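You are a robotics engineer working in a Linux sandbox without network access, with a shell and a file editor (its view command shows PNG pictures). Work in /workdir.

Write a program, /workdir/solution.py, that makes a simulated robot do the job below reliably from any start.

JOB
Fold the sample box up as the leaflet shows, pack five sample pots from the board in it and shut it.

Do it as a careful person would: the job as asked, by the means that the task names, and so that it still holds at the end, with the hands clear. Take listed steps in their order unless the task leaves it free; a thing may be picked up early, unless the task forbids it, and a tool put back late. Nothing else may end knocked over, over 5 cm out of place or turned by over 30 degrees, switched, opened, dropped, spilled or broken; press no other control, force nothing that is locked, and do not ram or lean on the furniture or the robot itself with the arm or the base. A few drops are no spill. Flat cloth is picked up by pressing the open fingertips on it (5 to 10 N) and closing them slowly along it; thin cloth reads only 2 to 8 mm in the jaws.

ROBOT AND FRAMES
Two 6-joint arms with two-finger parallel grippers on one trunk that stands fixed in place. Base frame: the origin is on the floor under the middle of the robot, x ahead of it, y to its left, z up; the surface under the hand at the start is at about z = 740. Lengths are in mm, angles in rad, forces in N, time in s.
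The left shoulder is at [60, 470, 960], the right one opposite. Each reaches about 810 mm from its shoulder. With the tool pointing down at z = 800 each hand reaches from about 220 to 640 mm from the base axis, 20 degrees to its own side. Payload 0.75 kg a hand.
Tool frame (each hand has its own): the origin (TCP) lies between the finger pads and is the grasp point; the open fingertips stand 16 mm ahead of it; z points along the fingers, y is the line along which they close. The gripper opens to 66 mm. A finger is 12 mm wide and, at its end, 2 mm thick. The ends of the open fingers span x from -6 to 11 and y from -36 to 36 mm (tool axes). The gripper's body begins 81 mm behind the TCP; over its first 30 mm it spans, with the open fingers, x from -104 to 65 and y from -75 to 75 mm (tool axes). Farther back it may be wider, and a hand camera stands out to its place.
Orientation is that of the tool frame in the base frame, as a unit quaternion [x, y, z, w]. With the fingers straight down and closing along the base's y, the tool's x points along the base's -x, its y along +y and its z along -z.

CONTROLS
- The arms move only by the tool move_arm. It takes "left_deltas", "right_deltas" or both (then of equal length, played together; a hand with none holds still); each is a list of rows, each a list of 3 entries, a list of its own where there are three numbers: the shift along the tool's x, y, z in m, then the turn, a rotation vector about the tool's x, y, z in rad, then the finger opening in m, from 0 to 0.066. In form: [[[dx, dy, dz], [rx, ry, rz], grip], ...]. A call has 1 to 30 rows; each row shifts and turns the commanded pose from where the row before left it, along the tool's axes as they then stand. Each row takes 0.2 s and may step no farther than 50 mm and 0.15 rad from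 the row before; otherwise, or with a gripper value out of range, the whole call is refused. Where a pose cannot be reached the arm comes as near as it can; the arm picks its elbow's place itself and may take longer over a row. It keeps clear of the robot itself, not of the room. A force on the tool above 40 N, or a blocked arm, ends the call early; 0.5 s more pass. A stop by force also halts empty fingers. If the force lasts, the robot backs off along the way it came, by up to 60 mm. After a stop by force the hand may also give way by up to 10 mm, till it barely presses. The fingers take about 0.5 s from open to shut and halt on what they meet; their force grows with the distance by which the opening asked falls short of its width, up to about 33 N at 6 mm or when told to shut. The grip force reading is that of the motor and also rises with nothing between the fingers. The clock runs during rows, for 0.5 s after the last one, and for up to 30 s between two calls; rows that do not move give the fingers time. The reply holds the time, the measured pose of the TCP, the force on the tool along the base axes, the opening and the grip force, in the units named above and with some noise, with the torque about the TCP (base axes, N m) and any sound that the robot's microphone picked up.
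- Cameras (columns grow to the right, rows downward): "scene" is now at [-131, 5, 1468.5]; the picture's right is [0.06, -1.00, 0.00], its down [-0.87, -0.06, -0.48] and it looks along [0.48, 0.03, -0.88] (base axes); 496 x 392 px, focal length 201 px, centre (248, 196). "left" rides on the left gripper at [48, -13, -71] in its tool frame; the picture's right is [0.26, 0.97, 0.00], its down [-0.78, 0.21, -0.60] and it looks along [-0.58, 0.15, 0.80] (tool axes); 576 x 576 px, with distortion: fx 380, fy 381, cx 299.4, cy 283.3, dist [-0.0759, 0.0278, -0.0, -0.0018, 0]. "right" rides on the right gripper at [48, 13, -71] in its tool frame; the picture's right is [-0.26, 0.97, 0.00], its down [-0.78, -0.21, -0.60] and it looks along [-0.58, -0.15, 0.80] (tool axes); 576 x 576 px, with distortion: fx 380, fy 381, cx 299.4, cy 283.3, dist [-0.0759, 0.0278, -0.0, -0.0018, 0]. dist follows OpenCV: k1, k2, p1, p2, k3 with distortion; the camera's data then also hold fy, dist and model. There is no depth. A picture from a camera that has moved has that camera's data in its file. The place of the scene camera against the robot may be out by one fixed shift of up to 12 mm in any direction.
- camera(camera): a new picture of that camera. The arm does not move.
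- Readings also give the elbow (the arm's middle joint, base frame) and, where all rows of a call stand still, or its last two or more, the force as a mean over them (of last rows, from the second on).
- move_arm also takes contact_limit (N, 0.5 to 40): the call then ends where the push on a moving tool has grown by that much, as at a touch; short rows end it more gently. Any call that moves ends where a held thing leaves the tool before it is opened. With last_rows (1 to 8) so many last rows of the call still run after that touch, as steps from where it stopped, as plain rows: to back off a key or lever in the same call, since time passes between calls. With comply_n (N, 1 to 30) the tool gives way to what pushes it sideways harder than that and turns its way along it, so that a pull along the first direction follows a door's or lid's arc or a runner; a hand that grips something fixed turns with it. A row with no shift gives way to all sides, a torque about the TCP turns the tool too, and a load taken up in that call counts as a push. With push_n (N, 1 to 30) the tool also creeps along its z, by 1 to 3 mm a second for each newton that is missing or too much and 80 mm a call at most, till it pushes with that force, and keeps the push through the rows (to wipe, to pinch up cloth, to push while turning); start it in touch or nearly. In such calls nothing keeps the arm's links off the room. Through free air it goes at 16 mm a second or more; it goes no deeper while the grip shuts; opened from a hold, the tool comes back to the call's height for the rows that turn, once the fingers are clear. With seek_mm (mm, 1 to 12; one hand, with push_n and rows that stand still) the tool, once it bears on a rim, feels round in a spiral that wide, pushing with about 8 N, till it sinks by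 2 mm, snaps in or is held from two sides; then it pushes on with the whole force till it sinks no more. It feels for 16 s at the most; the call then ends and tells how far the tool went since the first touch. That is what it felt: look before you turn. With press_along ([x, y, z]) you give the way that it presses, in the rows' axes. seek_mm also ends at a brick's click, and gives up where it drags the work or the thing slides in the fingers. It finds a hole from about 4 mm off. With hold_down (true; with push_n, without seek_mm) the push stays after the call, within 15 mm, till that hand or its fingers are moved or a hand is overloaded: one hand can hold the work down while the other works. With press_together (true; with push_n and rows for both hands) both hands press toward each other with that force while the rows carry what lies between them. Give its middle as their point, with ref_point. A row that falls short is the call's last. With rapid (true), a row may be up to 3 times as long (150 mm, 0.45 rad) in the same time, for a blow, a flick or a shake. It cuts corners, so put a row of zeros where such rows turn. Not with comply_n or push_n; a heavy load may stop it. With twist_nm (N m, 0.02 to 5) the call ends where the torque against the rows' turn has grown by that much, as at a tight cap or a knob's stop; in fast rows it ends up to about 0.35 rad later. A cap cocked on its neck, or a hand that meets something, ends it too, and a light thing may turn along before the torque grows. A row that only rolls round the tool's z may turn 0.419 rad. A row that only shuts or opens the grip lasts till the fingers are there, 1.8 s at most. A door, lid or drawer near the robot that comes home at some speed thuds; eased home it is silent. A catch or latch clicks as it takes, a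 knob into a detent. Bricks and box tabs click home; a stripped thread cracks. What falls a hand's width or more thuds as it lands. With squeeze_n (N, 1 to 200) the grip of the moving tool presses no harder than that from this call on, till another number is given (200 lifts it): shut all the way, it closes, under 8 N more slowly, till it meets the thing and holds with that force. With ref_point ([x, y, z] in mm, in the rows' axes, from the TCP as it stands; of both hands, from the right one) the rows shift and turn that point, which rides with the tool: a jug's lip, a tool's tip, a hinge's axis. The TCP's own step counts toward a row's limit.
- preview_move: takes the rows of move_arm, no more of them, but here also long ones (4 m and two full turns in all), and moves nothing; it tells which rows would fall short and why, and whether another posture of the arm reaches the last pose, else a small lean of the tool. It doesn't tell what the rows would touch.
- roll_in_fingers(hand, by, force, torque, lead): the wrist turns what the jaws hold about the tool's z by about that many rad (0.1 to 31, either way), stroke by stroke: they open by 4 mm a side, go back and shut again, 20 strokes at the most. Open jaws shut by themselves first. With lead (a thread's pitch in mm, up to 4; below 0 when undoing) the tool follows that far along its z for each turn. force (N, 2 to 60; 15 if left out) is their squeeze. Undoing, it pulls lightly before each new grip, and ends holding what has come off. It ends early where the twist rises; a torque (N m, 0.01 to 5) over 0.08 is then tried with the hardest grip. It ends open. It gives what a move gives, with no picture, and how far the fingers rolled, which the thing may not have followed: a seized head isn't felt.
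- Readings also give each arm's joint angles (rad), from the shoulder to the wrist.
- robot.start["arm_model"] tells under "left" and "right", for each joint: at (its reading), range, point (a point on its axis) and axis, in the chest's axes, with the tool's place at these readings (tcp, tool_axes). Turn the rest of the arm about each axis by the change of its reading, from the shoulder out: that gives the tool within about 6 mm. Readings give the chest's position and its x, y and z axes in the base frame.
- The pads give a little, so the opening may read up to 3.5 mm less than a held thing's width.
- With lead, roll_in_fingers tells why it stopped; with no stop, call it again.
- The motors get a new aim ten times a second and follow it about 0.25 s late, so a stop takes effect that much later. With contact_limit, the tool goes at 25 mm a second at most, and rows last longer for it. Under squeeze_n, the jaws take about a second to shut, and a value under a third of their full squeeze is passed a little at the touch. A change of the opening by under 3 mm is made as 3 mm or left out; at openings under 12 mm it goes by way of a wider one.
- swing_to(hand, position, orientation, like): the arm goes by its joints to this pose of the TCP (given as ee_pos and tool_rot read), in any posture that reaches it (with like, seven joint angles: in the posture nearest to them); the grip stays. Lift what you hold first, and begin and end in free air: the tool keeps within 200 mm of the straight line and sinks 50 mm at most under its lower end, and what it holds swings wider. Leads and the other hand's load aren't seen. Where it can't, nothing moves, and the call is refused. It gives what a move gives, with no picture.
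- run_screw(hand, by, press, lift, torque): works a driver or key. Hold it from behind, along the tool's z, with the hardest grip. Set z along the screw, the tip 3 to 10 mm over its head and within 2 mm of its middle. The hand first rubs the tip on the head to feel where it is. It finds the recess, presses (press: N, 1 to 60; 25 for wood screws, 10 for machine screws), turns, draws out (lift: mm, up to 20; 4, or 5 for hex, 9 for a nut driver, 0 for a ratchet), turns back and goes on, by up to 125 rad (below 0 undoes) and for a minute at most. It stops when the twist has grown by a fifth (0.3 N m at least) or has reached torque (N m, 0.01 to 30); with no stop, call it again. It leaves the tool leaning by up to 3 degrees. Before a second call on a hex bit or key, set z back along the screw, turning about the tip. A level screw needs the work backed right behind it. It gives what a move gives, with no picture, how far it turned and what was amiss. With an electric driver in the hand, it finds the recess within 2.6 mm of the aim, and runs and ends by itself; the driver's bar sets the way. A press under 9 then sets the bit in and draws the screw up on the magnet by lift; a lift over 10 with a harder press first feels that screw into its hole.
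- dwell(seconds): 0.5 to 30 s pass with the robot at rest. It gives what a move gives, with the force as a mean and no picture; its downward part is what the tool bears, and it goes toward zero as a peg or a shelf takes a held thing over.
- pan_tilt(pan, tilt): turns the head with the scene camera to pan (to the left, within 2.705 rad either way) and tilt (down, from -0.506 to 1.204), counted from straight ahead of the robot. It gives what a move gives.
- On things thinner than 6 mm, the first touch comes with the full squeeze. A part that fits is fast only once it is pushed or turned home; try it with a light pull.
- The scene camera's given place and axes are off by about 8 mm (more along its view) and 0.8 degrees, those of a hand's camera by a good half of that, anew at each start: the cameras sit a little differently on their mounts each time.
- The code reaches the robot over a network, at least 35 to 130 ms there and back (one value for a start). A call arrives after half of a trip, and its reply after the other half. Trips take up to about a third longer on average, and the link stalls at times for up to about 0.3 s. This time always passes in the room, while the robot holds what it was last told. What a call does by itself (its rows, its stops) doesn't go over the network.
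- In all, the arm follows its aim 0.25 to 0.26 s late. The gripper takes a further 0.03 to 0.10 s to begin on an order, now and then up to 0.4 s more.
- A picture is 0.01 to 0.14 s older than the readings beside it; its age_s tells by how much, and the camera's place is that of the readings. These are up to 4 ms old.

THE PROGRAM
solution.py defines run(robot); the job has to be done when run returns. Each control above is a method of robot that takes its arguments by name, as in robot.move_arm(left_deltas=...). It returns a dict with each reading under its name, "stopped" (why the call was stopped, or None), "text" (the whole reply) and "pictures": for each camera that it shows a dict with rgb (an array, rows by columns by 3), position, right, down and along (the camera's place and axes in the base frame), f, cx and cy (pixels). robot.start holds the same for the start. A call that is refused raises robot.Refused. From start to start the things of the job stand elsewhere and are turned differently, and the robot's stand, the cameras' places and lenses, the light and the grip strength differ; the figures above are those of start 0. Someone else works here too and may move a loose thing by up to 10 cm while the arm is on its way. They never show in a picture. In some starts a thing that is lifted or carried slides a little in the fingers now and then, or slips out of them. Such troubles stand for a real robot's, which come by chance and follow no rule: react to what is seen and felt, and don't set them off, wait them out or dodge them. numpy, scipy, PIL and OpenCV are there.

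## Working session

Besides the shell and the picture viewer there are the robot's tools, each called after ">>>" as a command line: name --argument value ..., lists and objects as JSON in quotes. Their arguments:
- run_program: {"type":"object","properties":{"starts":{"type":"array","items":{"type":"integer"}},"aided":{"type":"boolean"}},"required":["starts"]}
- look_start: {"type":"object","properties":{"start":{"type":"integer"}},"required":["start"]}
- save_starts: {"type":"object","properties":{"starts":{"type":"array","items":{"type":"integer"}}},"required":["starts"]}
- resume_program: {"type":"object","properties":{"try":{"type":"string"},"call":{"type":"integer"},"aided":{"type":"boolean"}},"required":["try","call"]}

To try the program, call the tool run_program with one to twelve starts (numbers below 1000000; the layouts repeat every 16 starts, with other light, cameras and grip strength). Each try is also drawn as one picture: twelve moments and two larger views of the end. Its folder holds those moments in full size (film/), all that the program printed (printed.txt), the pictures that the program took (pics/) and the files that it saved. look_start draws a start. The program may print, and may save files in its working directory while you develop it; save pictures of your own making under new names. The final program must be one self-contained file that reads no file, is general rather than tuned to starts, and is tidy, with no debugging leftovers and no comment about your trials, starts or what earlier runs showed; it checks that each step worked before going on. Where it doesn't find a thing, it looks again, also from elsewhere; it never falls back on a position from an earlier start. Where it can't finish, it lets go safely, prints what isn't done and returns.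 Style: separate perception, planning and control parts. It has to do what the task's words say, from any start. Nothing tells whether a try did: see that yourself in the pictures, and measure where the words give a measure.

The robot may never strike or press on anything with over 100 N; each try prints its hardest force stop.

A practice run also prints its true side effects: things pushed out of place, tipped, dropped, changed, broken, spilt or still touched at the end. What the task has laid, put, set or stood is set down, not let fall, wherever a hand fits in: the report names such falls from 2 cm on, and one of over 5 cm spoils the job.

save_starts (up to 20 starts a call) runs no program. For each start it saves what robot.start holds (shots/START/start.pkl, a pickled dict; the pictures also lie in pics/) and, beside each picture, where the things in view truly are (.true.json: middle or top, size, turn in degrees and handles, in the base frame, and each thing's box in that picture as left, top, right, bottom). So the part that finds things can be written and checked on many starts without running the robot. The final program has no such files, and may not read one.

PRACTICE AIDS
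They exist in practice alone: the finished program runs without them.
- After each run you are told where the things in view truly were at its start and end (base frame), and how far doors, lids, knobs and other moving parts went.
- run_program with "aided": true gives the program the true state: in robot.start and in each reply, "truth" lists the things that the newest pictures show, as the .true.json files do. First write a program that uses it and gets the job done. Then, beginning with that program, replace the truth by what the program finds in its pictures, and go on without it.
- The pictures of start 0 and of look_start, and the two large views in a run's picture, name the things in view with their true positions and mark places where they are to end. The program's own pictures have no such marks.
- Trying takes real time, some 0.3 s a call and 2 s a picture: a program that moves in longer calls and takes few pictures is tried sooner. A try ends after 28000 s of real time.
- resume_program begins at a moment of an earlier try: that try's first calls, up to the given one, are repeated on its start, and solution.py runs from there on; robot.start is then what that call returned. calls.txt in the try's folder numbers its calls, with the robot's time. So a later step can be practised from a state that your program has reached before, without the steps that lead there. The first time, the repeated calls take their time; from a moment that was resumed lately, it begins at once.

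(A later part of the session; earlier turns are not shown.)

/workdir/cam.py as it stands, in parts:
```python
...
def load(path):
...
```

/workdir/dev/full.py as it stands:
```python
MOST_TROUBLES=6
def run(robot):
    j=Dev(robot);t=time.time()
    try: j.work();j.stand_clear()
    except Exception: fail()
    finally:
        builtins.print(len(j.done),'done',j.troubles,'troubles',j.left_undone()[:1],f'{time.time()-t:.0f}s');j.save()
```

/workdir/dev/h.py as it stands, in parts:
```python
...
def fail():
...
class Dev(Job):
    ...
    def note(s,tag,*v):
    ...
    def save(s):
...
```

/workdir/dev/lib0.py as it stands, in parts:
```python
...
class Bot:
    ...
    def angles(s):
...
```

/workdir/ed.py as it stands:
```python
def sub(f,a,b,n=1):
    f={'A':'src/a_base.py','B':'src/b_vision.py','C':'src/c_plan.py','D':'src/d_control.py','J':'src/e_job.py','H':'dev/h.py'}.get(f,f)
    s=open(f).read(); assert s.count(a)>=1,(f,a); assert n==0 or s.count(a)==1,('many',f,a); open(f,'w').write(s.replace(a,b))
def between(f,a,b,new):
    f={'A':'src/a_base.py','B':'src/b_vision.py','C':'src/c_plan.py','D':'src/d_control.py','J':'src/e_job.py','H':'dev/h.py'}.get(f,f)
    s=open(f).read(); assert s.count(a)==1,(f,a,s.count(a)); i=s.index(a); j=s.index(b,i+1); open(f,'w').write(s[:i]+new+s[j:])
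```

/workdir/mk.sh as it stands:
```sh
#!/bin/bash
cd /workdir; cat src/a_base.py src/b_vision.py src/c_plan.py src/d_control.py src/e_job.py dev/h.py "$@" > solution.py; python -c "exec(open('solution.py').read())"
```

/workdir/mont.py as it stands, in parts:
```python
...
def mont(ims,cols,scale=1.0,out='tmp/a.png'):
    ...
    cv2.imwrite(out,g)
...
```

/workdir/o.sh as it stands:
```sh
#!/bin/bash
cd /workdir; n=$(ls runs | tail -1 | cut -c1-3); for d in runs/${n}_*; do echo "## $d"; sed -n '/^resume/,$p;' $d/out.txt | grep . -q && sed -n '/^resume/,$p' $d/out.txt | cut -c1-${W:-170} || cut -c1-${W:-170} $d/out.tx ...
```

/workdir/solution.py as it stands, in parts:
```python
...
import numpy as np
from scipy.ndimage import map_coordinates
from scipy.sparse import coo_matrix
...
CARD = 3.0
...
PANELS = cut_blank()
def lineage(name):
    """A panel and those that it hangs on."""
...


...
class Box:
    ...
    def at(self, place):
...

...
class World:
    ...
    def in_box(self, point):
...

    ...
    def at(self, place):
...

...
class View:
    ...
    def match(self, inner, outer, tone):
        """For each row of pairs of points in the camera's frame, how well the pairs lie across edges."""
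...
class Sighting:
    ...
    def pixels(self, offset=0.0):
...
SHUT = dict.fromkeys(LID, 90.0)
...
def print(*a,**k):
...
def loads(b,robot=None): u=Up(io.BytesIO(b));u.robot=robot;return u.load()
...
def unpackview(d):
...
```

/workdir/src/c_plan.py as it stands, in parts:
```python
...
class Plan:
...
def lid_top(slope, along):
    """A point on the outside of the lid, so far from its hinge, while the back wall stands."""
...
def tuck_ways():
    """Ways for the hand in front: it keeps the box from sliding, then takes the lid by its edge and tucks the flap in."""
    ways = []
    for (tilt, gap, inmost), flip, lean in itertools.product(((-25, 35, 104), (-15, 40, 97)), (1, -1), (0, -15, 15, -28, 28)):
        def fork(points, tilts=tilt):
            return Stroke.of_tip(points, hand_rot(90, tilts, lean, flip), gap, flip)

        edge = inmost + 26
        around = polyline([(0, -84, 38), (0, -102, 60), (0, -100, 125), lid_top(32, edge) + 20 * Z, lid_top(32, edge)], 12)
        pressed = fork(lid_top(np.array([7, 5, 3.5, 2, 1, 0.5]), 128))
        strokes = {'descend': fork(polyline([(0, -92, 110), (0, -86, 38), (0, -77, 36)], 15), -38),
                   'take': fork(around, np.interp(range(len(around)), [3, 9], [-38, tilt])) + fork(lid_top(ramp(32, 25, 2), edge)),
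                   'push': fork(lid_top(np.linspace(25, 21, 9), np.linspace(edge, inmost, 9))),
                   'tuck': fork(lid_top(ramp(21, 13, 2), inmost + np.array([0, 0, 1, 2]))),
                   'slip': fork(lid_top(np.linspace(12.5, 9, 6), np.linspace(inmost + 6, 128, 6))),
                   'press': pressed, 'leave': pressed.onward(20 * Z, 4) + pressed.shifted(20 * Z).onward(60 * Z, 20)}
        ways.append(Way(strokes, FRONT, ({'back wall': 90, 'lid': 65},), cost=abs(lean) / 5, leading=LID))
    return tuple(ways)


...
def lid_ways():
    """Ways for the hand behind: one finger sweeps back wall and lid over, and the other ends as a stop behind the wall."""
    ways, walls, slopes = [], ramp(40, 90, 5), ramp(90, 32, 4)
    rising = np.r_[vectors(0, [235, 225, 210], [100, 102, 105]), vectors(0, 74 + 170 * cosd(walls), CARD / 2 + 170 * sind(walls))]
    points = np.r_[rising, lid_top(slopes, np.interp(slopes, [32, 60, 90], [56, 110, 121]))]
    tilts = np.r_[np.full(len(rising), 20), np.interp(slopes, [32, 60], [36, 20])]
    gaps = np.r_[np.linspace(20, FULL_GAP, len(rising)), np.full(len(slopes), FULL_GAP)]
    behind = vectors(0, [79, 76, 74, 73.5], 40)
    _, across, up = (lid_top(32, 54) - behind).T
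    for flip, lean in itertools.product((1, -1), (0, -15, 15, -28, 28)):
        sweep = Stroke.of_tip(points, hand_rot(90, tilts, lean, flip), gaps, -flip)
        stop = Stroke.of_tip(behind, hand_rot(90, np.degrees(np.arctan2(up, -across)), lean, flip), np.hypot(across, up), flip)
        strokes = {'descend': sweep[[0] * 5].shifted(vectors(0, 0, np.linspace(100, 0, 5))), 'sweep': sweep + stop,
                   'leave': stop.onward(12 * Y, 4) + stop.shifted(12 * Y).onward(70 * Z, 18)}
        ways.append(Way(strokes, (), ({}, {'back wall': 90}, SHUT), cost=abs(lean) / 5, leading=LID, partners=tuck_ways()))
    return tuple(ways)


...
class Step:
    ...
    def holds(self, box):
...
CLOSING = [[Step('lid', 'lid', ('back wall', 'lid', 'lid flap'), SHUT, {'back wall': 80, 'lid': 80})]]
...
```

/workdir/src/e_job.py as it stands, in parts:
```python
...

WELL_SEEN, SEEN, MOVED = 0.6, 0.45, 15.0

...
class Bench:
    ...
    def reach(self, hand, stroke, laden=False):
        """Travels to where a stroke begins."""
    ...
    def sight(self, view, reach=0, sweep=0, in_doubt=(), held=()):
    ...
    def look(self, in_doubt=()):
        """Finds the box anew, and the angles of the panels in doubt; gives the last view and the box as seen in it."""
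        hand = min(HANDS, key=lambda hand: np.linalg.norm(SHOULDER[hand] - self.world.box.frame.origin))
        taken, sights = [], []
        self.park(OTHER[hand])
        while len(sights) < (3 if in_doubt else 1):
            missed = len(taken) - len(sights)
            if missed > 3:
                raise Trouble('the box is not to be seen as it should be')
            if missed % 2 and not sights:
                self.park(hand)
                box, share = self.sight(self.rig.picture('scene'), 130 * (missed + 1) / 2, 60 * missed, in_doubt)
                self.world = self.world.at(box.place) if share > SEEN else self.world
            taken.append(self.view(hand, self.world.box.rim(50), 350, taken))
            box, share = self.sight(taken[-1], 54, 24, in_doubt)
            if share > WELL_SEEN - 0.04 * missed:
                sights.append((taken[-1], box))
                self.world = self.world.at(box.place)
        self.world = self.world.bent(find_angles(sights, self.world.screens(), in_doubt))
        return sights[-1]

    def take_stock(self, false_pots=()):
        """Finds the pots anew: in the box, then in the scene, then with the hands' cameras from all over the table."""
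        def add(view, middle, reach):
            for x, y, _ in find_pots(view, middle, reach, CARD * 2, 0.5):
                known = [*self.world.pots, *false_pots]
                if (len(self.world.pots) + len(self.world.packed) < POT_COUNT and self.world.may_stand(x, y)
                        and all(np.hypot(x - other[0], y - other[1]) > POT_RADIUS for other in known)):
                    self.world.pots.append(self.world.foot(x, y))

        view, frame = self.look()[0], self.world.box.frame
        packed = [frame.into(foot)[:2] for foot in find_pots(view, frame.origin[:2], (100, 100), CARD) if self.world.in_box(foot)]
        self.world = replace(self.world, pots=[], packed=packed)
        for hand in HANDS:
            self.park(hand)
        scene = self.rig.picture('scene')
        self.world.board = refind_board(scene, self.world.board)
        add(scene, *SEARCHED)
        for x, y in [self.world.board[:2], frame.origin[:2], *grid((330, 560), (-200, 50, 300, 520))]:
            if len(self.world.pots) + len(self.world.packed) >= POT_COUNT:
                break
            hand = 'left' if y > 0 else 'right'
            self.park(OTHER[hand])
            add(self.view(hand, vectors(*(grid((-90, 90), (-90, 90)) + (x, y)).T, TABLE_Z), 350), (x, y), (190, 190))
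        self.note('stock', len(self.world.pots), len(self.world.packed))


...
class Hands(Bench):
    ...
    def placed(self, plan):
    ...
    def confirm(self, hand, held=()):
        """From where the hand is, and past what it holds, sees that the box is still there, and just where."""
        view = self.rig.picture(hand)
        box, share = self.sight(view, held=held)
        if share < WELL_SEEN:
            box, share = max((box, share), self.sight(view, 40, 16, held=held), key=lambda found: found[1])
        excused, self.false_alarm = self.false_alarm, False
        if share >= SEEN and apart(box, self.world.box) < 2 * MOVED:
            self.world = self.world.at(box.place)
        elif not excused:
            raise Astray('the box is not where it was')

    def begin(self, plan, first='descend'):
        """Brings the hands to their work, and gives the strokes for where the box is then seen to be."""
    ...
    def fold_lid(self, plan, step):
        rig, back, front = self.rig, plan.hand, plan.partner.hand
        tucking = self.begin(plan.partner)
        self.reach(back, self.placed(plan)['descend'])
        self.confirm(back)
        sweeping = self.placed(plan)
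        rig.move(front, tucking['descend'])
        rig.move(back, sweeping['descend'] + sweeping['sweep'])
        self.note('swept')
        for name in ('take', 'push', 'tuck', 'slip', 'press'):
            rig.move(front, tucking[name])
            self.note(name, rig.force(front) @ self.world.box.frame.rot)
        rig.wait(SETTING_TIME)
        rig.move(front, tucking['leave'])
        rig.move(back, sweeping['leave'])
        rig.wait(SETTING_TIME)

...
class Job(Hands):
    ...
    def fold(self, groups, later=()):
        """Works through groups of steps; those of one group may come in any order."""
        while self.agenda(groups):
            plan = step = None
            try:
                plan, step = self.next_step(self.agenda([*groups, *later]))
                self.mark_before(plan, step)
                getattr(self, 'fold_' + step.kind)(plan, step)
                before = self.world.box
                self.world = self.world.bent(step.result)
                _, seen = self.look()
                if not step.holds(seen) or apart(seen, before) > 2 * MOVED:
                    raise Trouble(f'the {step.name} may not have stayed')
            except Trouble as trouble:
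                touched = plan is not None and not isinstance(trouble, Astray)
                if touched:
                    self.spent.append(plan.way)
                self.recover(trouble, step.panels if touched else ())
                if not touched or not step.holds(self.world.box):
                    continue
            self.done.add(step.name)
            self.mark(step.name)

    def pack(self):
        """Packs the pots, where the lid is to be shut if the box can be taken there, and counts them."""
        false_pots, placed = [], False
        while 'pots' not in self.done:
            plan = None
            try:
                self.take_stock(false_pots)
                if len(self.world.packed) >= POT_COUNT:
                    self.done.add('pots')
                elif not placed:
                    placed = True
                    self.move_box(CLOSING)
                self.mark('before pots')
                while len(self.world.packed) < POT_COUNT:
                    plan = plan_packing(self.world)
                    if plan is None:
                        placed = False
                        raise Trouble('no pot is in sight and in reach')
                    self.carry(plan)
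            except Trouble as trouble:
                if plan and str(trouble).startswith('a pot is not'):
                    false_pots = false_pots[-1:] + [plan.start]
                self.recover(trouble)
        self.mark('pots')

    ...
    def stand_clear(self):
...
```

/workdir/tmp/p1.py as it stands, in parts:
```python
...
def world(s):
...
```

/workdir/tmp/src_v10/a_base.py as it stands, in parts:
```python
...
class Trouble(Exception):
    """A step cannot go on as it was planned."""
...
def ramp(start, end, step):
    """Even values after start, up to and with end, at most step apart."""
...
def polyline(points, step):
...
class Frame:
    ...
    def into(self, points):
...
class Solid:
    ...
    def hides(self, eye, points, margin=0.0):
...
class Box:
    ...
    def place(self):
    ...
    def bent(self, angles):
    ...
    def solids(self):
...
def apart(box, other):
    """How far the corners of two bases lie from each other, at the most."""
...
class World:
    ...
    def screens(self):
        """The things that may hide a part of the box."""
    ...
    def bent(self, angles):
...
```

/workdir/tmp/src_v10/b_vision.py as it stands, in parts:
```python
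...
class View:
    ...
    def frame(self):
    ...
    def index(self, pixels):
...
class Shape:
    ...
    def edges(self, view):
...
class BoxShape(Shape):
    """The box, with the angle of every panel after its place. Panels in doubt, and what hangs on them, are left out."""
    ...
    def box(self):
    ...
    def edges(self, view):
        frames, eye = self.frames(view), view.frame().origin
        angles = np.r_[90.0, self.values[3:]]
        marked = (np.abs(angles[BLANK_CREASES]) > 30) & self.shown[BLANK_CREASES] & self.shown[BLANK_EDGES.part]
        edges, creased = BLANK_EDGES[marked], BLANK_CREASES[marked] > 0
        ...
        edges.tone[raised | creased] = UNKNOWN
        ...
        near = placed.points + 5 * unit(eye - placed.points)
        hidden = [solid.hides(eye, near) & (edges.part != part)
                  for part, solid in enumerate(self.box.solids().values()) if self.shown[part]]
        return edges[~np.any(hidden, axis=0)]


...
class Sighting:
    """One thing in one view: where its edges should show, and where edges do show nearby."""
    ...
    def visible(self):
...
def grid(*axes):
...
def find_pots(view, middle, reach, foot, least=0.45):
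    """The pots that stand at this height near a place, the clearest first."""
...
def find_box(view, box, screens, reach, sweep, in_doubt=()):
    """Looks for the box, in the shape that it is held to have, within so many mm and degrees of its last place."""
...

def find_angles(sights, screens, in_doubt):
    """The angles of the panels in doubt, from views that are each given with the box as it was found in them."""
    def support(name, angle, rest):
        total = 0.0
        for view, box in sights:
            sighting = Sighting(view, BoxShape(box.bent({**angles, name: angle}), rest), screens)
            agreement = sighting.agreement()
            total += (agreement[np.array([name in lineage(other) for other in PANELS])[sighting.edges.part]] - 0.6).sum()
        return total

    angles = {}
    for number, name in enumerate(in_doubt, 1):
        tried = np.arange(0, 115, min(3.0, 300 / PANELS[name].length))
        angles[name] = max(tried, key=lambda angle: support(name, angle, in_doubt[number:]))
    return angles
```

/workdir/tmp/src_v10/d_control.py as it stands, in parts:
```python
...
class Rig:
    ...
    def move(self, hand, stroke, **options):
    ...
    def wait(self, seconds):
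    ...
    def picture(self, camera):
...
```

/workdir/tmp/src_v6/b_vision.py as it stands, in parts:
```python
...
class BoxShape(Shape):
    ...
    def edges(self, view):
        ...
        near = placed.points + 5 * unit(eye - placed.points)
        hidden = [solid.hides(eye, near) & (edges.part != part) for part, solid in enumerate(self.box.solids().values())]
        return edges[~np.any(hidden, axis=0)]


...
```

```bash
cd /workdir; cp -r src tmp/src_v11; cat > tmp/e.py <<'E'
from ed import *
sub('C',"""        around = polyline([(0, -84, 38), (0, -102, 60), (0, -100, 125), lid_top(32, edge) + 20 * Z, lid_top(32, edge)], 12)
""","""        around = polyline([(0, -84, 38), (0, -102, 60), (0, -102, 150), (0, -24, 178)], 14)
        slopes = ramp(50, 25, 2.5)
""")
sub('C',"""                   'take': fork(around, np.interp(range(len(around)), [3, 9], [-38, tilt])) + fork(lid_top(ramp(32, 25, 2), edge)),
""","""                   'around': fork(around, np.interp(range(len(around)), [3, 9], [-38, tilt])),
                   'take': fork(np.r_[[(0, -16, 164)], lid_top(slopes, edge - (slopes - 25) / 5)]),
""")
sub('J',"for name in ('take', 'push',","for name in ('around', 'take', 'push',")
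sub('B',"""        hidden = [solid.hides(eye, near) & (edges.part != part)
                  for part, solid in enumerate(self.box.solids().values()) if self.shown[part]]
""","""        hidden = [solid.hides(eye, near) & (edges.part != part) for part, solid in enumerate(self.box.solids().values())]
""")
sub('J',"""        self.world = self.world.bent(find_angles(sights, self.world.screens(), in_doubt))
        return sights[-1]
""","""        angles = find_angles(sights, self.world.screens(), in_doubt)
        self.world = self.world.bent(angles)
        return taken[-1], box.bent(angles)
""")
sub('J',"_, seen = self.look()\n","_, seen = self.look(step.panels if step.kind == 'lid' else ())\n                self.note('seen', *[seen.angles[name] for name in step.panels])\n")
E
python -c "exec(open('tmp/e.py').read())"
cat > dev/l1.py <<'E'
MOST_TROUBLES=4
class Lab(Dev):
    first=True
    def fold_lid(s,plan,step):
        if not Lab.first: return Dev.fold_lid(s,plan,step)
        Lab.first=False
        rig, back, front = s.rig, plan.hand, plan.partner.hand
        tucking = s.begin(plan.partner)
        s.reach(back, s.placed(plan)['descend'])
        s.confirm(back)
        sweeping = s.placed(plan)
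        rig.move(front, tucking['descend'])
        rig.move(back, sweeping['descend'] + sweeping['sweep'])
        s.note('swept');rig.wait(6)
        rig.move(front, tucking['around'][:8]);rig.move(back, sweeping['leave']);rig.wait(3);s.note('left')
def run(robot):
    j=Lab(robot);j.troubles=0
    try: j.fold(CLOSING);j.stand_clear()
    except Exception: fail()
    finally: j.save()
E
./mk.sh dev/l1.py
```

```text
(no output)
```

>>> resume_program --try "099_start12" --call 597 --aided true

```text
start 12: the program ran to its end; ended at 1803 s after 113 calls; force stops 0; side effects: none; picture: runs/102_start12/film.png
truly, at the start (base frame, mm): sample box middle [336.0, 204.0, 741.0], turned -102.0 degrees; sample pot middle [415.0, -126.0, 761.0], turned 168.0 degrees; sample box inside top [337.0, 203.0, 743.0], turned -102.0 degrees; sample pot middle [552.0, -64.0, 761.0], turned 117.0 degrees; sample pot middle [462.0, -55.0, 761.0], turned 134.0 degrees; sample pot middle [458.0, -205.0, 761.0], turned -175.0 degrees; sample pot middle [505.0, -134.0, 761.0], turned 151.0 degrees; sample box right side middle [310.0, 80.0, 741.0], turned to 0.0 degrees (shut 90.0, open 0.0); sample box right back ear middle [407.0, 61.0, 741.0], turned to 0.0 degrees (shut 90.0, open 0.0); sample box back wall middle [432.0, 184.0, 741.0], turned to -0.0 degrees (shut 90.0, open 0.0); sample box right front ear middle [213.0, 100.0, 741.0], turned to -0.0 degrees (shut 90.0, open 0.0); sample box front wall middle [239.0, 223.0, 741.0], turned to -0.0 degrees (shut 90.0, open 0.0); sample box wall top middle [211.0, 229.0, 741.0], turned to -0.0 degrees (shut 90.0, open 0.0); sample box inner wall middle [185.0, 234.0, 741.0], turned to -0.0 degrees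 (shut 90.0, open 0.0); board middle [472.0, -112.0, 744.0], turned 147.0 degrees; sample box right lid wing middle [504.0, 51.0, 741.0], turned to 0.0 degrees (shut 90.0, open 0.0)
truly, at the end (base frame, mm): sample box middle [332.0, 126.0, 741.0], turned -31.0 degrees; sample pot middle [298.0, 181.0, 755.0], turned -120.0 degrees; sample box inside top [332.0, 128.0, 743.0], turned -31.0 degrees; sample pot middle [385.0, 123.0, 755.0], turned -57.0 degrees; sample pot middle [332.0, 123.0, 755.0], turned -154.0 degrees; sample pot middle [271.0, 130.0, 755.0], turned -134.0 degrees; sample pot middle [356.0, 78.0, 755.0], turned -116.0 degrees; sample box wall top middle [295.0, 65.0, 791.0], turned to 82.0 degrees (shut 90.0, open 0.0); sample box front wall middle [293.0, 62.0, 766.0], turned to 89.5 degrees (shut 90.0, open 0.0); sample box inner wall middle [297.0, 68.0, 767.0], turned to 97.1 degrees (shut 90.0, open 0.0); sample box lid flap middle [406.0, 250.0, 922.0], turned to 59.3 degrees (shut 90.0, open 0.0); sample box lid middle [400.0, 240.0, 842.0], turned to 23.2 degrees (shut 90.0, open 0.0); sample box right side middle [419.0, 74.0, 766.0], turned to 89.7 degrees (shut 90.0, open 0.0); sample box left side middle [244.0, 179.0, 766.0], turned to 88.9 degrees (shut 90.0, open 0.0); sample box left lid wing middle [308.0, 276.0, 851.0], turned to 89.0 degrees (shut 90.0, open 0.0); sample box right lid wing middle [471.0, 178.0, 851.0], turned to 101.3 degrees (shut 90.0, open 0.0)
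truly, parts that move: sample box right side turns from 90 (shut) to 0 (open) degrees: 0 at the start, 0 to 144.7 on the way, 89.7 at the end; sample box right back ear turns from 90 (shut) to 0 (open) degrees: 0 at the start, -19.4 to 150.2 on the way, 88.8 at the end; sample box back wall turns from 90 (shut) to 0 (open) degrees: -0 at the start, -0.8 to 90.5 on the way, 46.2 at the end; sample box right front ear turns from 90 (shut) to 0 (open) degrees: -0 at the start, -19.1 to 140.9 on the way, 89.6 at the end; sample box front wall turns from 90 (shut) to 0 (open) degrees: -0 at the start, -0.1 to 91.1 on the way, 89.5 at the end; sample box wall top turns from 90 (shut) to 0 (open) degrees: -0 at the start, -3 to 97.2 on the way, 82 at the end; sample box inner wall turns from 90 (shut) to 0 (open) degrees: -0 at the start, -0.1 to 109.5 on the way, 97.1 at the end; sample box right lid wing turns from 90 (shut) to 0 (open) degrees: 0 at the start, 0 to 171.1 on the way, 101.3 at the end
Traceback (most recent call last): | File "solution.py", line 2620, in fold_lid | File "solution.py", line 2291, in fold_lid | File "solution.py", line 2141, in confirm | <run_path>.Astray: the box is not where it was
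```

```bash
cd /workdir; ./o.sh
```

```text
## runs/102_start12
resume before lid 1524.8 1524.9
  plan lid left 20 0.0
== before lid' call 597 t 1525 343,147,-32 RS:90 RFE:90 RBE:89 FW:90 WT:82 IW:97 BW:42 RLW:101 LF:59 LS:89 LFE:90 LBE:85 LLW:89
   fit 600 r 0 0.50 [-7.9  4.4  0.6] WT:+11 LF:+7 LLW:+18
   fit 600 r 40 0.66 [-6.5  4.9  0.6] IW:-7 LF:+7 LLW:+18
   fit 603 l 0 0.66 [-7.6  0.8  0.5] WT:+7 IW:-9 LLW:+11
   swept | 343,147,-32 BW:90 LID:47 LBE:90
   left | 332,126,-31 BW:73 LID:33
   fit 614 l 54 0.79 [-8.5 -3.9  0.6] WT:+9 IW:-7 BW:+44 LID:+67 RLW:-11 LF:+31
   fit 618 l 54 0.61 [-8.6 -0.   0.6] RBE:-7 WT:+8 IW:-8 BW:+44 LID:+67 RLW:-11 LF:+31
   fit 621 l 54 0.67 [-7.5  1.   0.4] IW:-7 BW:+44 LID:+67 RLW:-11 LF:+31
   seen 87.0 50.0 30.0 | 332,126,-31 BW:46 LID:23 LBE:86
   TROUBLE the lid may not have stayed | 332,126,-31 
   fit 624 l 54 0.16 [-17.7 -21.6  20. ] WT:+8 IW:-7 BW:+41 LID:+27 RLW:-11 LF:-29
   fit 627 s 130.0 0.78 [ 39.6  63.2 -25.8] WT:+9 IW:-7 BW:+41 LID:+27 RLW:-11 LF:-29
   fit 630 l 54 0.50 [ 50.9 100.5  -0.2] WT:+8 IW:-7 BW:+41 LID:+27 RLW:-11 LF:-29
   fit 633 l 54 0.41 [-7.2  8.4 -0.8] WT:+8 IW:-7 BW:+41 LID:+27 RLW:-11 LF:-29
   fit 636 s 260.0 0.82 [ 37.7  61.2 -26.1] WT:+8 IW:-7 BW:+41 LID:+27 RLW:-11 LF:-29
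   fit 639 l 54 0.51 [-3.8  4.7 -3.6] WT:+8 IW:-7 BW:+41 LID:+27 RLW:-11 LF:-29
   fit 642 l 54 0.29 [-51.3 -38.3 -20.6] WT:+8 IW:-7 BW:+41 LID:+27 RLW:-11 LF:-29
   TROUBLE the box is not to be seen as it should be | 332,126,-31 
   fit 645 l 54 0.00 [-11.9 -15.4  14.1] WT:+8 IW:-7 BW:+41 LID:+27 RLW:-11 LF:-29
   fit 648 s 130.0 0.78 [ 39.4  63.8 -26.3] WT:+9 IW:-7 BW:+41 LID:+27 RLW:-11 LF:-29
   fit 651 l 54 0.45 [49.1 97.8 -1.1] WT:+8 IW:-7 BW:+41 LID:+27 RLW:-11 LF:-29
   fit 654 l 54 0.32 [-6.9  9.1 -1.4] WT:+8 IW:-7 BW:+41 LID:+27 RLW:-11 LF:-29
   fit 657 s 260.0 0.82 [ 37.5  61.4 -26.2] WT:+9 IW:-7 BW:+41 LID:+27 RLW:-11 LF:-29
   fit 660 l 54 0.53 [-3.9  4.6 -3.5] WT:+8 IW:-7 BW:+41 LID:+27 RLW:-11 LF:-29
   fit 663 l 54 0.25 [-27.1 -22.9  -2. ] WT:+8 IW:-7 BW:+41 LID:+27 RLW:-11 LF:-29
   TROUBLE the box is not to be seen as it should be | 332,126,-31 
   fit 666 l 54 0.22 [-53.8 -11.1 -25.4] WT:+8 IW:-7 BW:+41 LID:+27 RLW:-11 LF:-29
   fit 669 s 130.0 0.70 [ 26.8  14.5 -26.9] WT:+9 IW:-7 BW:+41 LID:+27 RLW:-11 LF:-29
   fit 672 l 54 0.30 [ 4.9 20.7 -2.3] WT:+8 IW:-7 BW:+41 LID:+27 RLW:-11 LF:-29
   fit 675 l 54 0.27 [ -3.7 -12.8  -1.7] WT:+8 IW:-7 BW:+41 LID:+27 RLW:-11 LF:-29
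   fit 678 s 260.0 0.69 [ 30.5   7.6 -26.3] WT:+9 IW:-7 BW:+41 LID:+27 RLW:-11 LF:-29
   fit 681 l 54 0.69 [-6.2  1.3  0.3] IW:-7 BW:+41 LID:+27 RLW:-11 LF:-29
   fit 684 l 54 0.22 [-18.7 -51.7  22.4] WT:+8 IW:-7 BW:+41 LID:+27 RLW:-11 LF:-29
   TROUBLE the box is not to be seen as it should be | 332,126,-31 
   fit 687 l 54 0.17 [-56.  -50.  -18.8] WT:+8 IW:-7 BW:+41 LID:+27 RLW:-11 LF:-29
   fit 690 s 130.0 0.64 [ 26.9  16.  -27.7] WT:+9 IW:-7 BW:+41 LID:+27 RLW:-11 LF:-29
   fit 693 l 54 0.34 [10.2 29.1 -3. ] WT:+8 IW:-7 BW:+41 LID:+27 RLW:-11 LF:-29
   fit 696 l 54 0.54 [-12.6   1.5  -3.1] RBE:-7 WT:+8 IW:-7 BW:+41 LID:+27 RLW:-11 LF:-29
   fit 699 l 54 0.69 [-8.5  9.   0.4] WT:+9 IW:-6 BW:+41 LID:+27 RLW:-11 LF:-29
   fit 703 l 54 0.64 [-7.5  1.8  0.3] IW:-7 BW:+41 LID:+27 RLW:-11 LF:-29
   found 48.0 21.7 21.0 | 332,126,-31 
  plan lid left 15 3.0
== before lid'' call 703 t 1780 332,126,-31 
   fit 707 r 0 0.59 [-7.9  4.   0.3] WT:+22 RLW:-11 LF:-38
   fit 707 r 40 0.67 [-7.2  5.1  0.4] IW:-7 RLW:-11 LF:-38
   fit 710 l 0 0.01 [-7.2  5.2  0.4] WT:+8 IW:-7 RLW:-11 LF:-38
   fit 710 l 40 0.20 [ 17.9 -23.7 -15.6] WT:+8 IW:-7 RLW:-11 LF:-39
   TROUBLE the box is not where it was | 332,126,-31 
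Traceback (most recent call last):
  File "solution.py", line 2620, in fold_lid
    if not Lab.first: return Dev.fold_lid(s,plan,step)
                             ~~~~~~~~~~~~^^^^^^^^^^^^^
  File "solution.py", line 2291, in fold_lid
    self.confirm(back)
    ~~~~~~~~~~~~^^^^^^
  File "solution.py", line 2141, in confirm
    raise Astray('the box is not where it was')
<run_path>.Astray: the box is not where it was
```

```bash
cd /workdir; cat > tmp/e.py <<'E'
from ed import *
sub('B',"""        hidden = [solid.hides(eye, near) & (edges.part != part) for part, solid in enumerate(self.box.solids().values())]
""","""        hidden = [solid.hides(eye, near) & (edges.part != part)
                  for part, solid in enumerate(self.box.solids().values()) if self.shown[part]]
""")
s=open('src/b_vision.py').read()
i=s.index('def find_angles')
s=s[:i]+'''def find_angles(sights, screens, in_doubt):
    """The angles of the panels in doubt, from views that are each given with the box as it was found in them.

    Each panel hangs on the one before it, whose three likeliest angles are all followed up."""
    def support(angles):
        total, counted = 0.0, np.array([in_doubt[0] in lineage(name) for name in PANELS])
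        for view, box in sights:
            sighting = Sighting(view, BoxShape(box.bent(angles), in_doubt[len(angles):]), screens)
            agreement = sighting.agreement()
            total += (agreement[counted[sighting.edges.part]] - 0.6).sum()
        return total

    likely = [{}]
    for name in in_doubt:
        peaks = []
        for angles in likely:
            tried = [{**angles, name: angle} for angle in np.arange(0, 115, min(3.0, 300 / PANELS[name].length))]
            ratings = np.array([support(trial) for trial in tried])
            peaks += [(ratings[at], tried[at]) for at in np.flatnonzero(ratings == maximum_filter1d(ratings, 5))]
        likely = [angles for _, angles in sorted(peaks, key=lambda peak: -peak[0])[:3]]
    return likely[0]
'''
open('src/b_vision.py','w').write(s)
sub('A','from scipy.ndimage import map_coordinates','from scipy.ndimage import map_coordinates, maximum_filter1d')
E
python -c "exec(open('tmp/e.py').read())"; ./mk.sh dev/l1.py
cat > tmp/v1.py <<'E'
exec(open('solution.py').read())
import sys
def L(run): return [loads(b) for b in pickle.load(open(glob.glob(f'runs/{run}*/looks.pkl')[0],'rb'))]
D=('back wall','lid','lid flap')
def test(run,ns):
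    ls=[l for l in L(run) if l['n'] in ns and l['reach']]
    sights=[]
    for l in ls:
        v=unpackview(l['views'][0]);w=l['world'].at(l['truth'].place+[-6,0,0]).bent(SHUT)
        cover=[w.box.solids()['lid']]
        out=[]
        for scr in ([],cover):
            b,sh=find_box(v,w.box,w.screens()+scr,54,24,D);out.append(f'{sh:.2f} {b.place-l["truth"].place}')
        builtins.print(run,l['n'],out,'pots',len([p for p in find_pots(v,b.frame.origin[:2],(100,100),CARD) if w.in_box(p)]))
        if sh>.55: sights.append((v,b))
    t=time.time()
    for ss in [sights[:3]]+[[x] for x in sights]:
        builtins.print('   ',len(ss),find_angles(ss,w.screens(),D),[l['truth'].angles[k] for k in D],round(time.time()-t))
test('102',(614,618,621,624,633));test('089_start1',(605,));test('099_start12',(619,))
E
python tmp/v1.py
```

```text
102 614 ['0.68 [-9.2  4.2  0.2]', '0.82 [-8.1 -1.7  0. ]'] pots 5
102 618 ['0.69 [-7.9  0.4  0.6]', '0.63 [-10.   -1.9   0.6]'] pots 5
102 621 ['0.68 [-6.9  1.2  0.5]', '0.67 [-6.3  0.6  0.4]'] pots 5
102 624 ['0.70 [-7.6  0.5  0.6]', '0.61 [-9.5 -1.5  0.7]'] pots 5
102 633 ['0.73 [-7.8  4.   0.4]', '0.78 [-6.9  4.2  0.7]'] pots 5
    3 {'back wall': np.float64(30.0), 'lid': np.float64(41.30434782608695), 'lid flap': np.float64(0.0)} [46.2, 23.2, 59.3] 8
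    1 {'back wall': np.float64(30.0), 'lid': np.float64(23.913043478260867), 'lid flap': np.float64(0.0)} [46.2, 23.2, 59.3] 11
    1 {'back wall': np.float64(27.0), 'lid': np.float64(21.73913043478261), 'lid flap': np.float64(0.0)} [46.2, 23.2, 59.3] 13
    1 {'back wall': np.float64(48.0), 'lid': np.float64(19.565217391304348), 'lid flap': np.float64(60.0)} [46.2, 23.2, 59.3] 16
    1 {'back wall': np.float64(42.0), 'lid': np.float64(23.913043478260867), 'lid flap': np.float64(60.0)} [46.2, 23.2, 59.3] 19
    1 {'back wall': np.float64(69.0), 'lid': np.float64(36.95652173913043), 'lid flap': np.float64(18.0)} [46.2, 23.2, 59.3] 21Traceback (most recent call last):
  File "/workdir/tmp/v1.py", line 19, in <module>
    test('102',(614,618,621,624,633));test('089_start1',(605,));test('099_start12',(619,))
                                      ~~~~^^^^^^^^^^^^^^^^^^^^^
  File "/workdir/tmp/v1.py", line 18, in test
    builtins.print('   ',len(ss),find_angles(ss,w.screens(),D),[l['truth'].angles[k] for k in D],round(time.time()-t))
                                                ^
UnboundLocalError: cannot access local variable 'w' where it is not associated with a value
```

```bash
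cd /workdir; cat > tmp/e.py <<'E'
from ed import *
s=open('src/b_vision.py').read()
i=s.index('def find_angles')
s=s[:i]+'''def find_angles(sights, screens, in_doubt):
    """The angles of the panels in doubt, from views that are each given with the box as it was found in them.

    Each panel hangs on the one before it. The first two are looked for together."""
    def support(angles):
        total = 0.0
        for view, box in sights:
            sighting = Sighting(view, BoxShape(box.bent(angles), in_doubt[len(angles):]), screens)
            agreement = sighting.agreement()
            total += (agreement[np.array([in_doubt[0] in lineage(name) for name in PANELS])[sighting.edges.part]] - 0.6).sum()
        return total

    found = {}
    for names in filter(None, (in_doubt[:2], in_doubt[2:])):
        tried = grid(*(np.arange(0, 112, min(2.0 + len(names), 300 / PANELS[name].length)) for name in names))
        found = max(({**found, **dict(zip(names, angles))} for angles in tried), key=support)
    return found
'''
open('src/b_vision.py','w').write(s)
sub('A','from scipy.ndimage import map_coordinates, maximum_filter1d','from scipy.ndimage import map_coordinates')
E
python -c "exec(open('tmp/e.py').read())"; ./mk.sh dev/l1.py
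python - <<'E'
import re
s=open('/workdir/tmp/v1.py').read()
s=s.replace("for ss in [sights[:3]]+[[x] for x in sights]:","for ss in [sights[:3],sights[2:]] if len(sights)>1 else [sights]:")
s=s.replace("        builtins.print('   ',len(ss),","        builtins.print('   ',len(ss),find_angles(ss,w.screens(),('lid',)),")
s=s.replace("test('089_start1',(605,));test('099_start12',(619,))","test('089_start1',range(603,609));test('099_start12',range(617,622))")
open('/workdir/tmp/v1.py','w').write(s)
E
python tmp/v1.py; python - <<'E'
import pickle,glob
exec(open('/workdir/solution.py').read())
for r in ('089_start1','099_start12'):
    builtins.print([ (loads(b)['n'],loads(b)['reach']) for b in pickle.load(open(f'/workdir/runs/{r}/looks.pkl','rb'))[-3:]])
E
```

```text
102 614 ['0.68 [-9.2  4.2  0.2]', '0.82 [-8.1 -1.7  0. ]'] pots 5
102 618 ['0.69 [-7.9  0.4  0.6]', '0.63 [-10.   -1.9   0.6]'] pots 5
102 621 ['0.68 [-6.9  1.2  0.5]', '0.67 [-6.3  0.6  0.4]'] pots 5
102 624 ['0.70 [-7.6  0.5  0.6]', '0.61 [-9.5 -1.5  0.7]'] pots 5
102 633 ['0.73 [-7.8  4.   0.4]', '0.78 [-6.9  4.2  0.7]'] pots 5
    3 {'lid': np.float64(60.8695652173913)} {'back wall': np.float64(40.0), 'lid': np.float64(26.08695652173913), 'lid flap': np.float64(90.0)} [46.2, 23.2, 59.3] 39
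    3 {'lid': np.float64(104.34782608695652)} {'back wall': np.float64(40.0), 'lid': np.float64(26.08695652173913), 'lid flap': np.float64(90.0)} [46.2, 23.2, 59.3] 78
[(586, 0), (589, 0), (605, 54)]
[(600, 40), (603, 0), (619, 54)]Traceback (most recent call last):
  File "/workdir/tmp/v1.py", line 19, in <module>
    test('102',(614,618,621,624,633));test('089_start1',range(603,609));test('099_start12',range(617,622))
                                      ~~~~^^^^^^^^^^^^^^^^^^^^^^^^^^^^^
  File "/workdir/tmp/v1.py", line 18, in test
    builtins.print('   ',len(ss),find_angles(ss,w.screens(),('lid',)),find_angles(ss,w.screens(),D),[l['truth'].angles[k] for k in D],round(time.time()-t))
                                                ^
UnboundLocalError: cannot access local variable 'w' where it is not associated with a value
```

```bash
cd /workdir; sed -i "s#runs/{run}\*/looks#runs/{run}/looks#; s#test('102',(614,618,621,624,633));##" tmp/v1.py; python tmp/v1.py
```

```text
089_start1 605 ['0.64 [-3.1 -4.   0.1]', '0.75 [-6.6 -3.6  0. ]'] pots 0
    1 {'lid': np.float64(63.04347826086956)} {'back wall': np.float64(84.0), 'lid': np.float64(93.47826086956522), 'lid flap': np.float64(84.0)} [90.0, 91.0, 89.2] 13
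099_start12 619 ['0.75 [-9.3  0.4 -0.2]', '0.82 [-8.2 -2.8 -0. ]'] pots 5
    1 {'lid': np.float64(73.91304347826086)} {'back wall': np.float64(20.0), 'lid': np.float64(106.52173913043478), 'lid flap': np.float64(30.0)} [68.1, 41.3, 70.6] 13
```

```bash
cd /workdir; cat > tmp/v2.py <<'E'
exec(open('solution.py').read())
from mont import mont
def L(run): return [loads(b) for b in pickle.load(open(f'runs/{run}/looks.pkl','rb'))]
l=L('089_start1')[-1];v=unpackview(l['views'][0]);w=l['world']
b,sh=find_box(v,w.box,w.screens(),54,24);builtins.print(sh,b.angles)
ims=[]
def draw(v,box):
    im=np.clip(np.exp(v.tones)-10,0,255).astype(np.uint8)[...,::-1].copy();im=cv2.resize(im,None,fx=2,fy=2)
    if box:
        s=Sighting(v,BoxShape(box),w.screens());a=s.agreement()
        for p,x in zip(s.pixels(),a): cv2.circle(im,tuple((2*p+.5).astype(int)),2,(0,255*x,255*(1-x)),-1)
    return im[200:900,200:1000]
mont([draw(v,None),draw(v,b)],2)
for ang in range(56,96,2):
    s=Sighting(v,BoxShape(b.bent({'lid':ang})),w.screens());a=s.agreement();m=np.array(['lid' in lineage(n) for n in PANELS])[s.edges.part]
    builtins.print(ang,m.sum(),a[m].sum().round(),len(a),a.sum().round(),(a-.6).sum().round())
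E
python tmp/v2.py
```

```text
0.8292125420674034 {'right side': np.float64(94.91491241415471), 'right front ear': np.float64(91.1965791656167), 'right back ear': np.float64(84.9401469379665), 'front wall': np.float64(87.10388736502077), 'wall top': np.float64(91.65229339248671), 'inner wall': np.float64(90.28570329864053), 'back wall': np.float64(92.77806102034016), 'lid': np.float64(86.67433630991144), 'right lid wing': np.float64(89.9383311246462), 'lid flap': np.float64(89.88094923540024), 'left side': np.float64(89.21451033439988), 'left front ear': np.float64(91.36445657250268), 'left back ear': np.float64(86.44879995826975), 'left lid wing': np.float64(90.00649276172207)}
56 267 107.0 479 249.0 -38.0
58 267 111.0 479 253.0 -35.0
60 267 109.0 480 252.0 -36.0
62 267 108.0 480 250.0 -38.0
64 268 113.0 481 256.0 -33.0
66 268 115.0 479 258.0 -30.0
68 269 135.0 481 279.0 -10.0
70 269 182.0 482 327.0 38.0
72 269 184.0 484 331.0 41.0
74 235 176.0 450 323.0 53.0
76 235 186.0 451 334.0 64.0
78 234 199.0 454 351.0 78.0
80 232 205.0 532 437.0 118.0
82 224 191.0 529 427.0 109.0
84 224 190.0 536 432.0 110.0
86 224 216.0 553 474.0 142.0
88 224 221.0 556 482.0 148.0
90 224 194.0 557 456.0 122.0
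92 224 108.0 558 371.0 36.0
94 224 102.0 559 366.0 30.0
```

View /workdir/tmp/a.png

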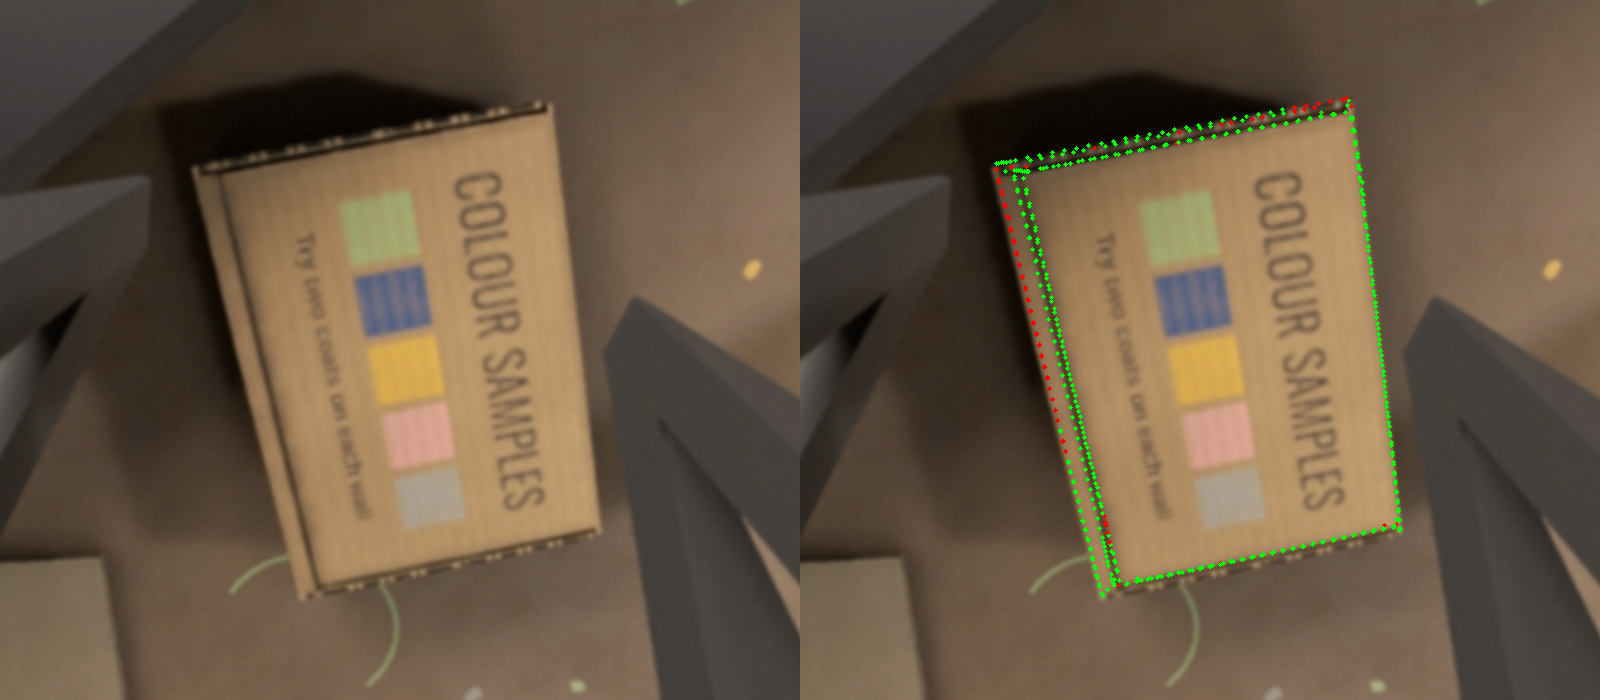

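```bash
cd /workdir; cat > tmp/e.py <<'E'
from ed import *
sub('J',"""        angles = find_angles(sights, self.world.screens(), in_doubt)
        self.world = self.world.bent(angles)
        return taken[-1], box.bent(angles)
""","""        self.world = self.world.bent(find_angles(sights, self.world.screens(), in_doubt))
        return sights[-1]

    def pots_in_box(self, view):
        frame = self.world.box.frame
        return [frame.into(foot)[:2] for foot in find_pots(view, frame.origin[:2], (100, 100), CARD) if self.world.in_box(foot)]
""")
sub('J',"""        view, frame = self.look()[0], self.world.box.frame
        packed = [frame.into(foot)[:2] for foot in find_pots(view, frame.origin[:2], (100, 100), CARD) if self.world.in_box(foot)]
        self.world = replace(self.world, pots=[], packed=packed)
""","""        packed = self.pots_in_box(self.look()[0])
        self.world = replace(self.world, pots=[], packed=packed)
""")
sub('J',"[self.world.board[:2], frame.origin[:2], *grid(","[self.world.board[:2], self.world.box.place[:2], *grid(")
between('J',"                before = self.world.box\n                self.world = self.world.bent(step.result)","            except Trouble as trouble:\n                touched","                self.check(step)\n")
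sub('J',"if not touched or not step.holds(self.world.box):","if not touched or step.kind == 'lid' or not step.holds(self.world.box):")
sub('J',"""    def pack(self):
""","""    def check(self, step):
        \"\"\"Sees that the panels have stayed where the step has taken them. A lid that is shut hides the pots.\"\"\"
        before, self.world = self.world.box, self.world.bent(step.result)
        view, seen = self.look()
        if step.kind == 'lid':
            seen = seen.bent({'lid': 0.0} if len(self.pots_in_box(view)) > 1 else find_angles([(view, seen)], (), ('lid',)))
        self.note('seen', *[seen.angles[name] for name in step.panels])
        if not step.holds(seen) or apart(seen, before) > 2 * MOVED:
            raise Trouble(f'the {step.name} may not have stayed')

    def pack(self):
""")
sub('J',"""        view = self.rig.picture(hand)
        box, share = self.sight(view, held=held)
""","""        view = self.rig.picture(hand)
        if len(Sighting(view, BoxShape(self.world.box), [*self.world.screens(), *held]).visible()) < FEW_EDGES:
            return
        box, share = self.sight(view, held=held)
""")
sub('J',"WELL_SEEN, SEEN, MOVED = 0.6, 0.45, 15.0","WELL_SEEN, SEEN, FEW_EDGES, MOVED = 0.6, 0.45, 60, 15.0")
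sub('C',"ramp(90, 32, 4)","ramp(90, 28, 4)")
sub('C',"np.interp(slopes, [32, 60, 90], [56, 110, 121])","np.interp(slopes, [28, 60, 90], [56, 110, 121])")
sub('C',"np.interp(slopes, [32, 60], [36, 20])","np.interp(slopes, [28, 60], [34, 20])")
sub('C',"(lid_top(32, 54) - behind)","(lid_top(28, 54) - behind)")
E
python -c "exec(open('tmp/e.py').read())"
cat > dev/l2.py <<'E'
MOST_TROUBLES=2
def run(robot):
    j=Dev(robot);j.troubles=0
    try: j.fold(CLOSING);j.stand_clear()
    except Exception: fail()
    finally: j.save()
E
./mk.sh dev/l2.py
```

```text
(no output)
```

>>> resume_program --try "099_start12" --call 597 --aided true

```text
start 12: the program ran to its end; ended at 1599 s after 24 calls; force stops 0; side effects: none; picture: runs/103_start12/film.png
truly, at the start (base frame, mm): sample box middle [336.0, 204.0, 741.0], turned -102.0 degrees; sample pot middle [415.0, -126.0, 761.0], turned 168.0 degrees; sample box inside top [337.0, 203.0, 743.0], turned -102.0 degrees; sample pot middle [552.0, -64.0, 761.0], turned 117.0 degrees; sample pot middle [462.0, -55.0, 761.0], turned 134.0 degrees; sample pot middle [458.0, -205.0, 761.0], turned -175.0 degrees; sample pot middle [505.0, -134.0, 761.0], turned 151.0 degrees; sample box right side middle [310.0, 80.0, 741.0], turned to 0.0 degrees (shut 90.0, open 0.0); sample box right back ear middle [407.0, 61.0, 741.0], turned to 0.0 degrees (shut 90.0, open 0.0); sample box back wall middle [432.0, 184.0, 741.0], turned to -0.0 degrees (shut 90.0, open 0.0); sample box right front ear middle [213.0, 100.0, 741.0], turned to -0.0 degrees (shut 90.0, open 0.0); sample box front wall middle [239.0, 223.0, 741.0], turned to -0.0 degrees (shut 90.0, open 0.0); sample box wall top middle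 [211.0, 229.0, 741.0], turned to -0.0 degrees (shut 90.0, open 0.0); sample box inner wall middle [185.0, 234.0, 741.0], turned to -0.0 degrees (shut 90.0, open 0.0); board middle [472.0, -112.0, 744.0], turned 147.0 degrees; sample box right lid wing middle [504.0, 51.0, 741.0], turned to 0.0 degrees (shut 90.0, open 0.0)
truly, at the end (base frame, mm): sample box middle [346.0, 145.0, 741.0], turned -32.0 degrees
truly, parts that move: sample box right side turns from 90 (shut) to 0 (open) degrees: 0 at the start, 0 to 89.7 on the way, 89.7 at the end; sample box right back ear turns from 90 (shut) to 0 (open) degrees: 0 at the start, 0 to 90.1 on the way, 89.4 at the end; sample box back wall turns from 90 (shut) to 0 (open) degrees: -0 at the start, -0 to 90.5 on the way, 87.4 at the end; sample box right front ear turns from 90 (shut) to 0 (open) degrees: -0 at the start, -0 to 89.6 on the way, 89.6 at the end; sample box front wall turns from 90 (shut) to 0 (open) degrees: -0 at the start, -0 to 89.5 on the way, 89.5 at the end; sample box wall top turns from 90 (shut) to 0 (open) degrees: -0 at the start, -0 to 82 on the way, 82 at the end; sample box inner wall turns from 90 (shut) to 0 (open) degrees: -0 at the start, -0 to 97.2 on the way, 97.1 at the end; sample box right lid wing turns from 90 (shut) to 0 (open) degrees: 0 at the start, 0 to 101.4 on the way, 101.3 at the end
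```

```bash
cd /workdir; ./o.sh
```

```text
## runs/103_start12
resume before lid' 1524.9 1524.9
  plan lid left 20 0.0
== before lid'' call 597 t 1525 343,147,-32 RS:90 RFE:90 RBE:89 FW:90 WT:82 IW:97 BW:42 RLW:101 LF:59 LS:89 LFE:90 LBE:85 LLW:89
   fit 600 r 0 0.52 [-7.8  4.7  0.6] WT:+13 LF:+7 LLW:+18
   fit 600 r 40 0.65 [-6.2  5.1  0.7] IW:-7 LF:+7 LLW:+18
   fit 603 l 0 0.71 [-7.3  1.7  0.4] WT:+7 IW:-8 LLW:+11
   swept | 344,147,-32 BW:90 LID:50 LBE:90
   around [-0.3 -7.5  0.6] | 344,146,-32 
   take [ 0.9  8.2 -1.4] | 344,146,-32 LID:65 LF:70
   push [ -1.3 -11.6   2.1] | 345,146,-32 LID:71 LF:120
   tuck [ 1.2  8.  -0.6] | 345,146,-32 LID:78 LF:115
   slip [ 0.6  8.4 -0.3] | 345,145,-32 LID:81 LF:96
   press [0.6 0.1 2.8] | 345,145,-32 LID:90 LF:90
   fit 620 l 54 0.78 [-6.2  5.3  0.2] WT:+10 IW:-7 RLW:-11
   seen 89.7 87.0 89.9 | 346,145,-32 BW:87 LID:92 LF:88
== lid call 620 t 1591 346,145,-32 
```

```bash
cd /workdir; cat > final.py <<'E'
import re
s=''.join(open(f'src/{n}.py').read() for n in ('a_base','b_vision','c_plan','d_control','e_job'))
s='\n'.join(l for l in s.split('\n') if not re.match(r'\s*(self\.(note|mark|mark_before)\(|pinched = )',l))
open('solution.py','w').write(s)
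compile(s,'solution.py','exec')
print(len(s.split('\n')),'lines; long:',sum(len(l)>132 for l in s.split('\n')))
E
python final.py; sed -i 's/MOST_TROUBLES=6/MOST_TROUBLES=12/' dev/full.py; ./mk.sh dev/full.py
```

```text
2499 lines; long: 10
```

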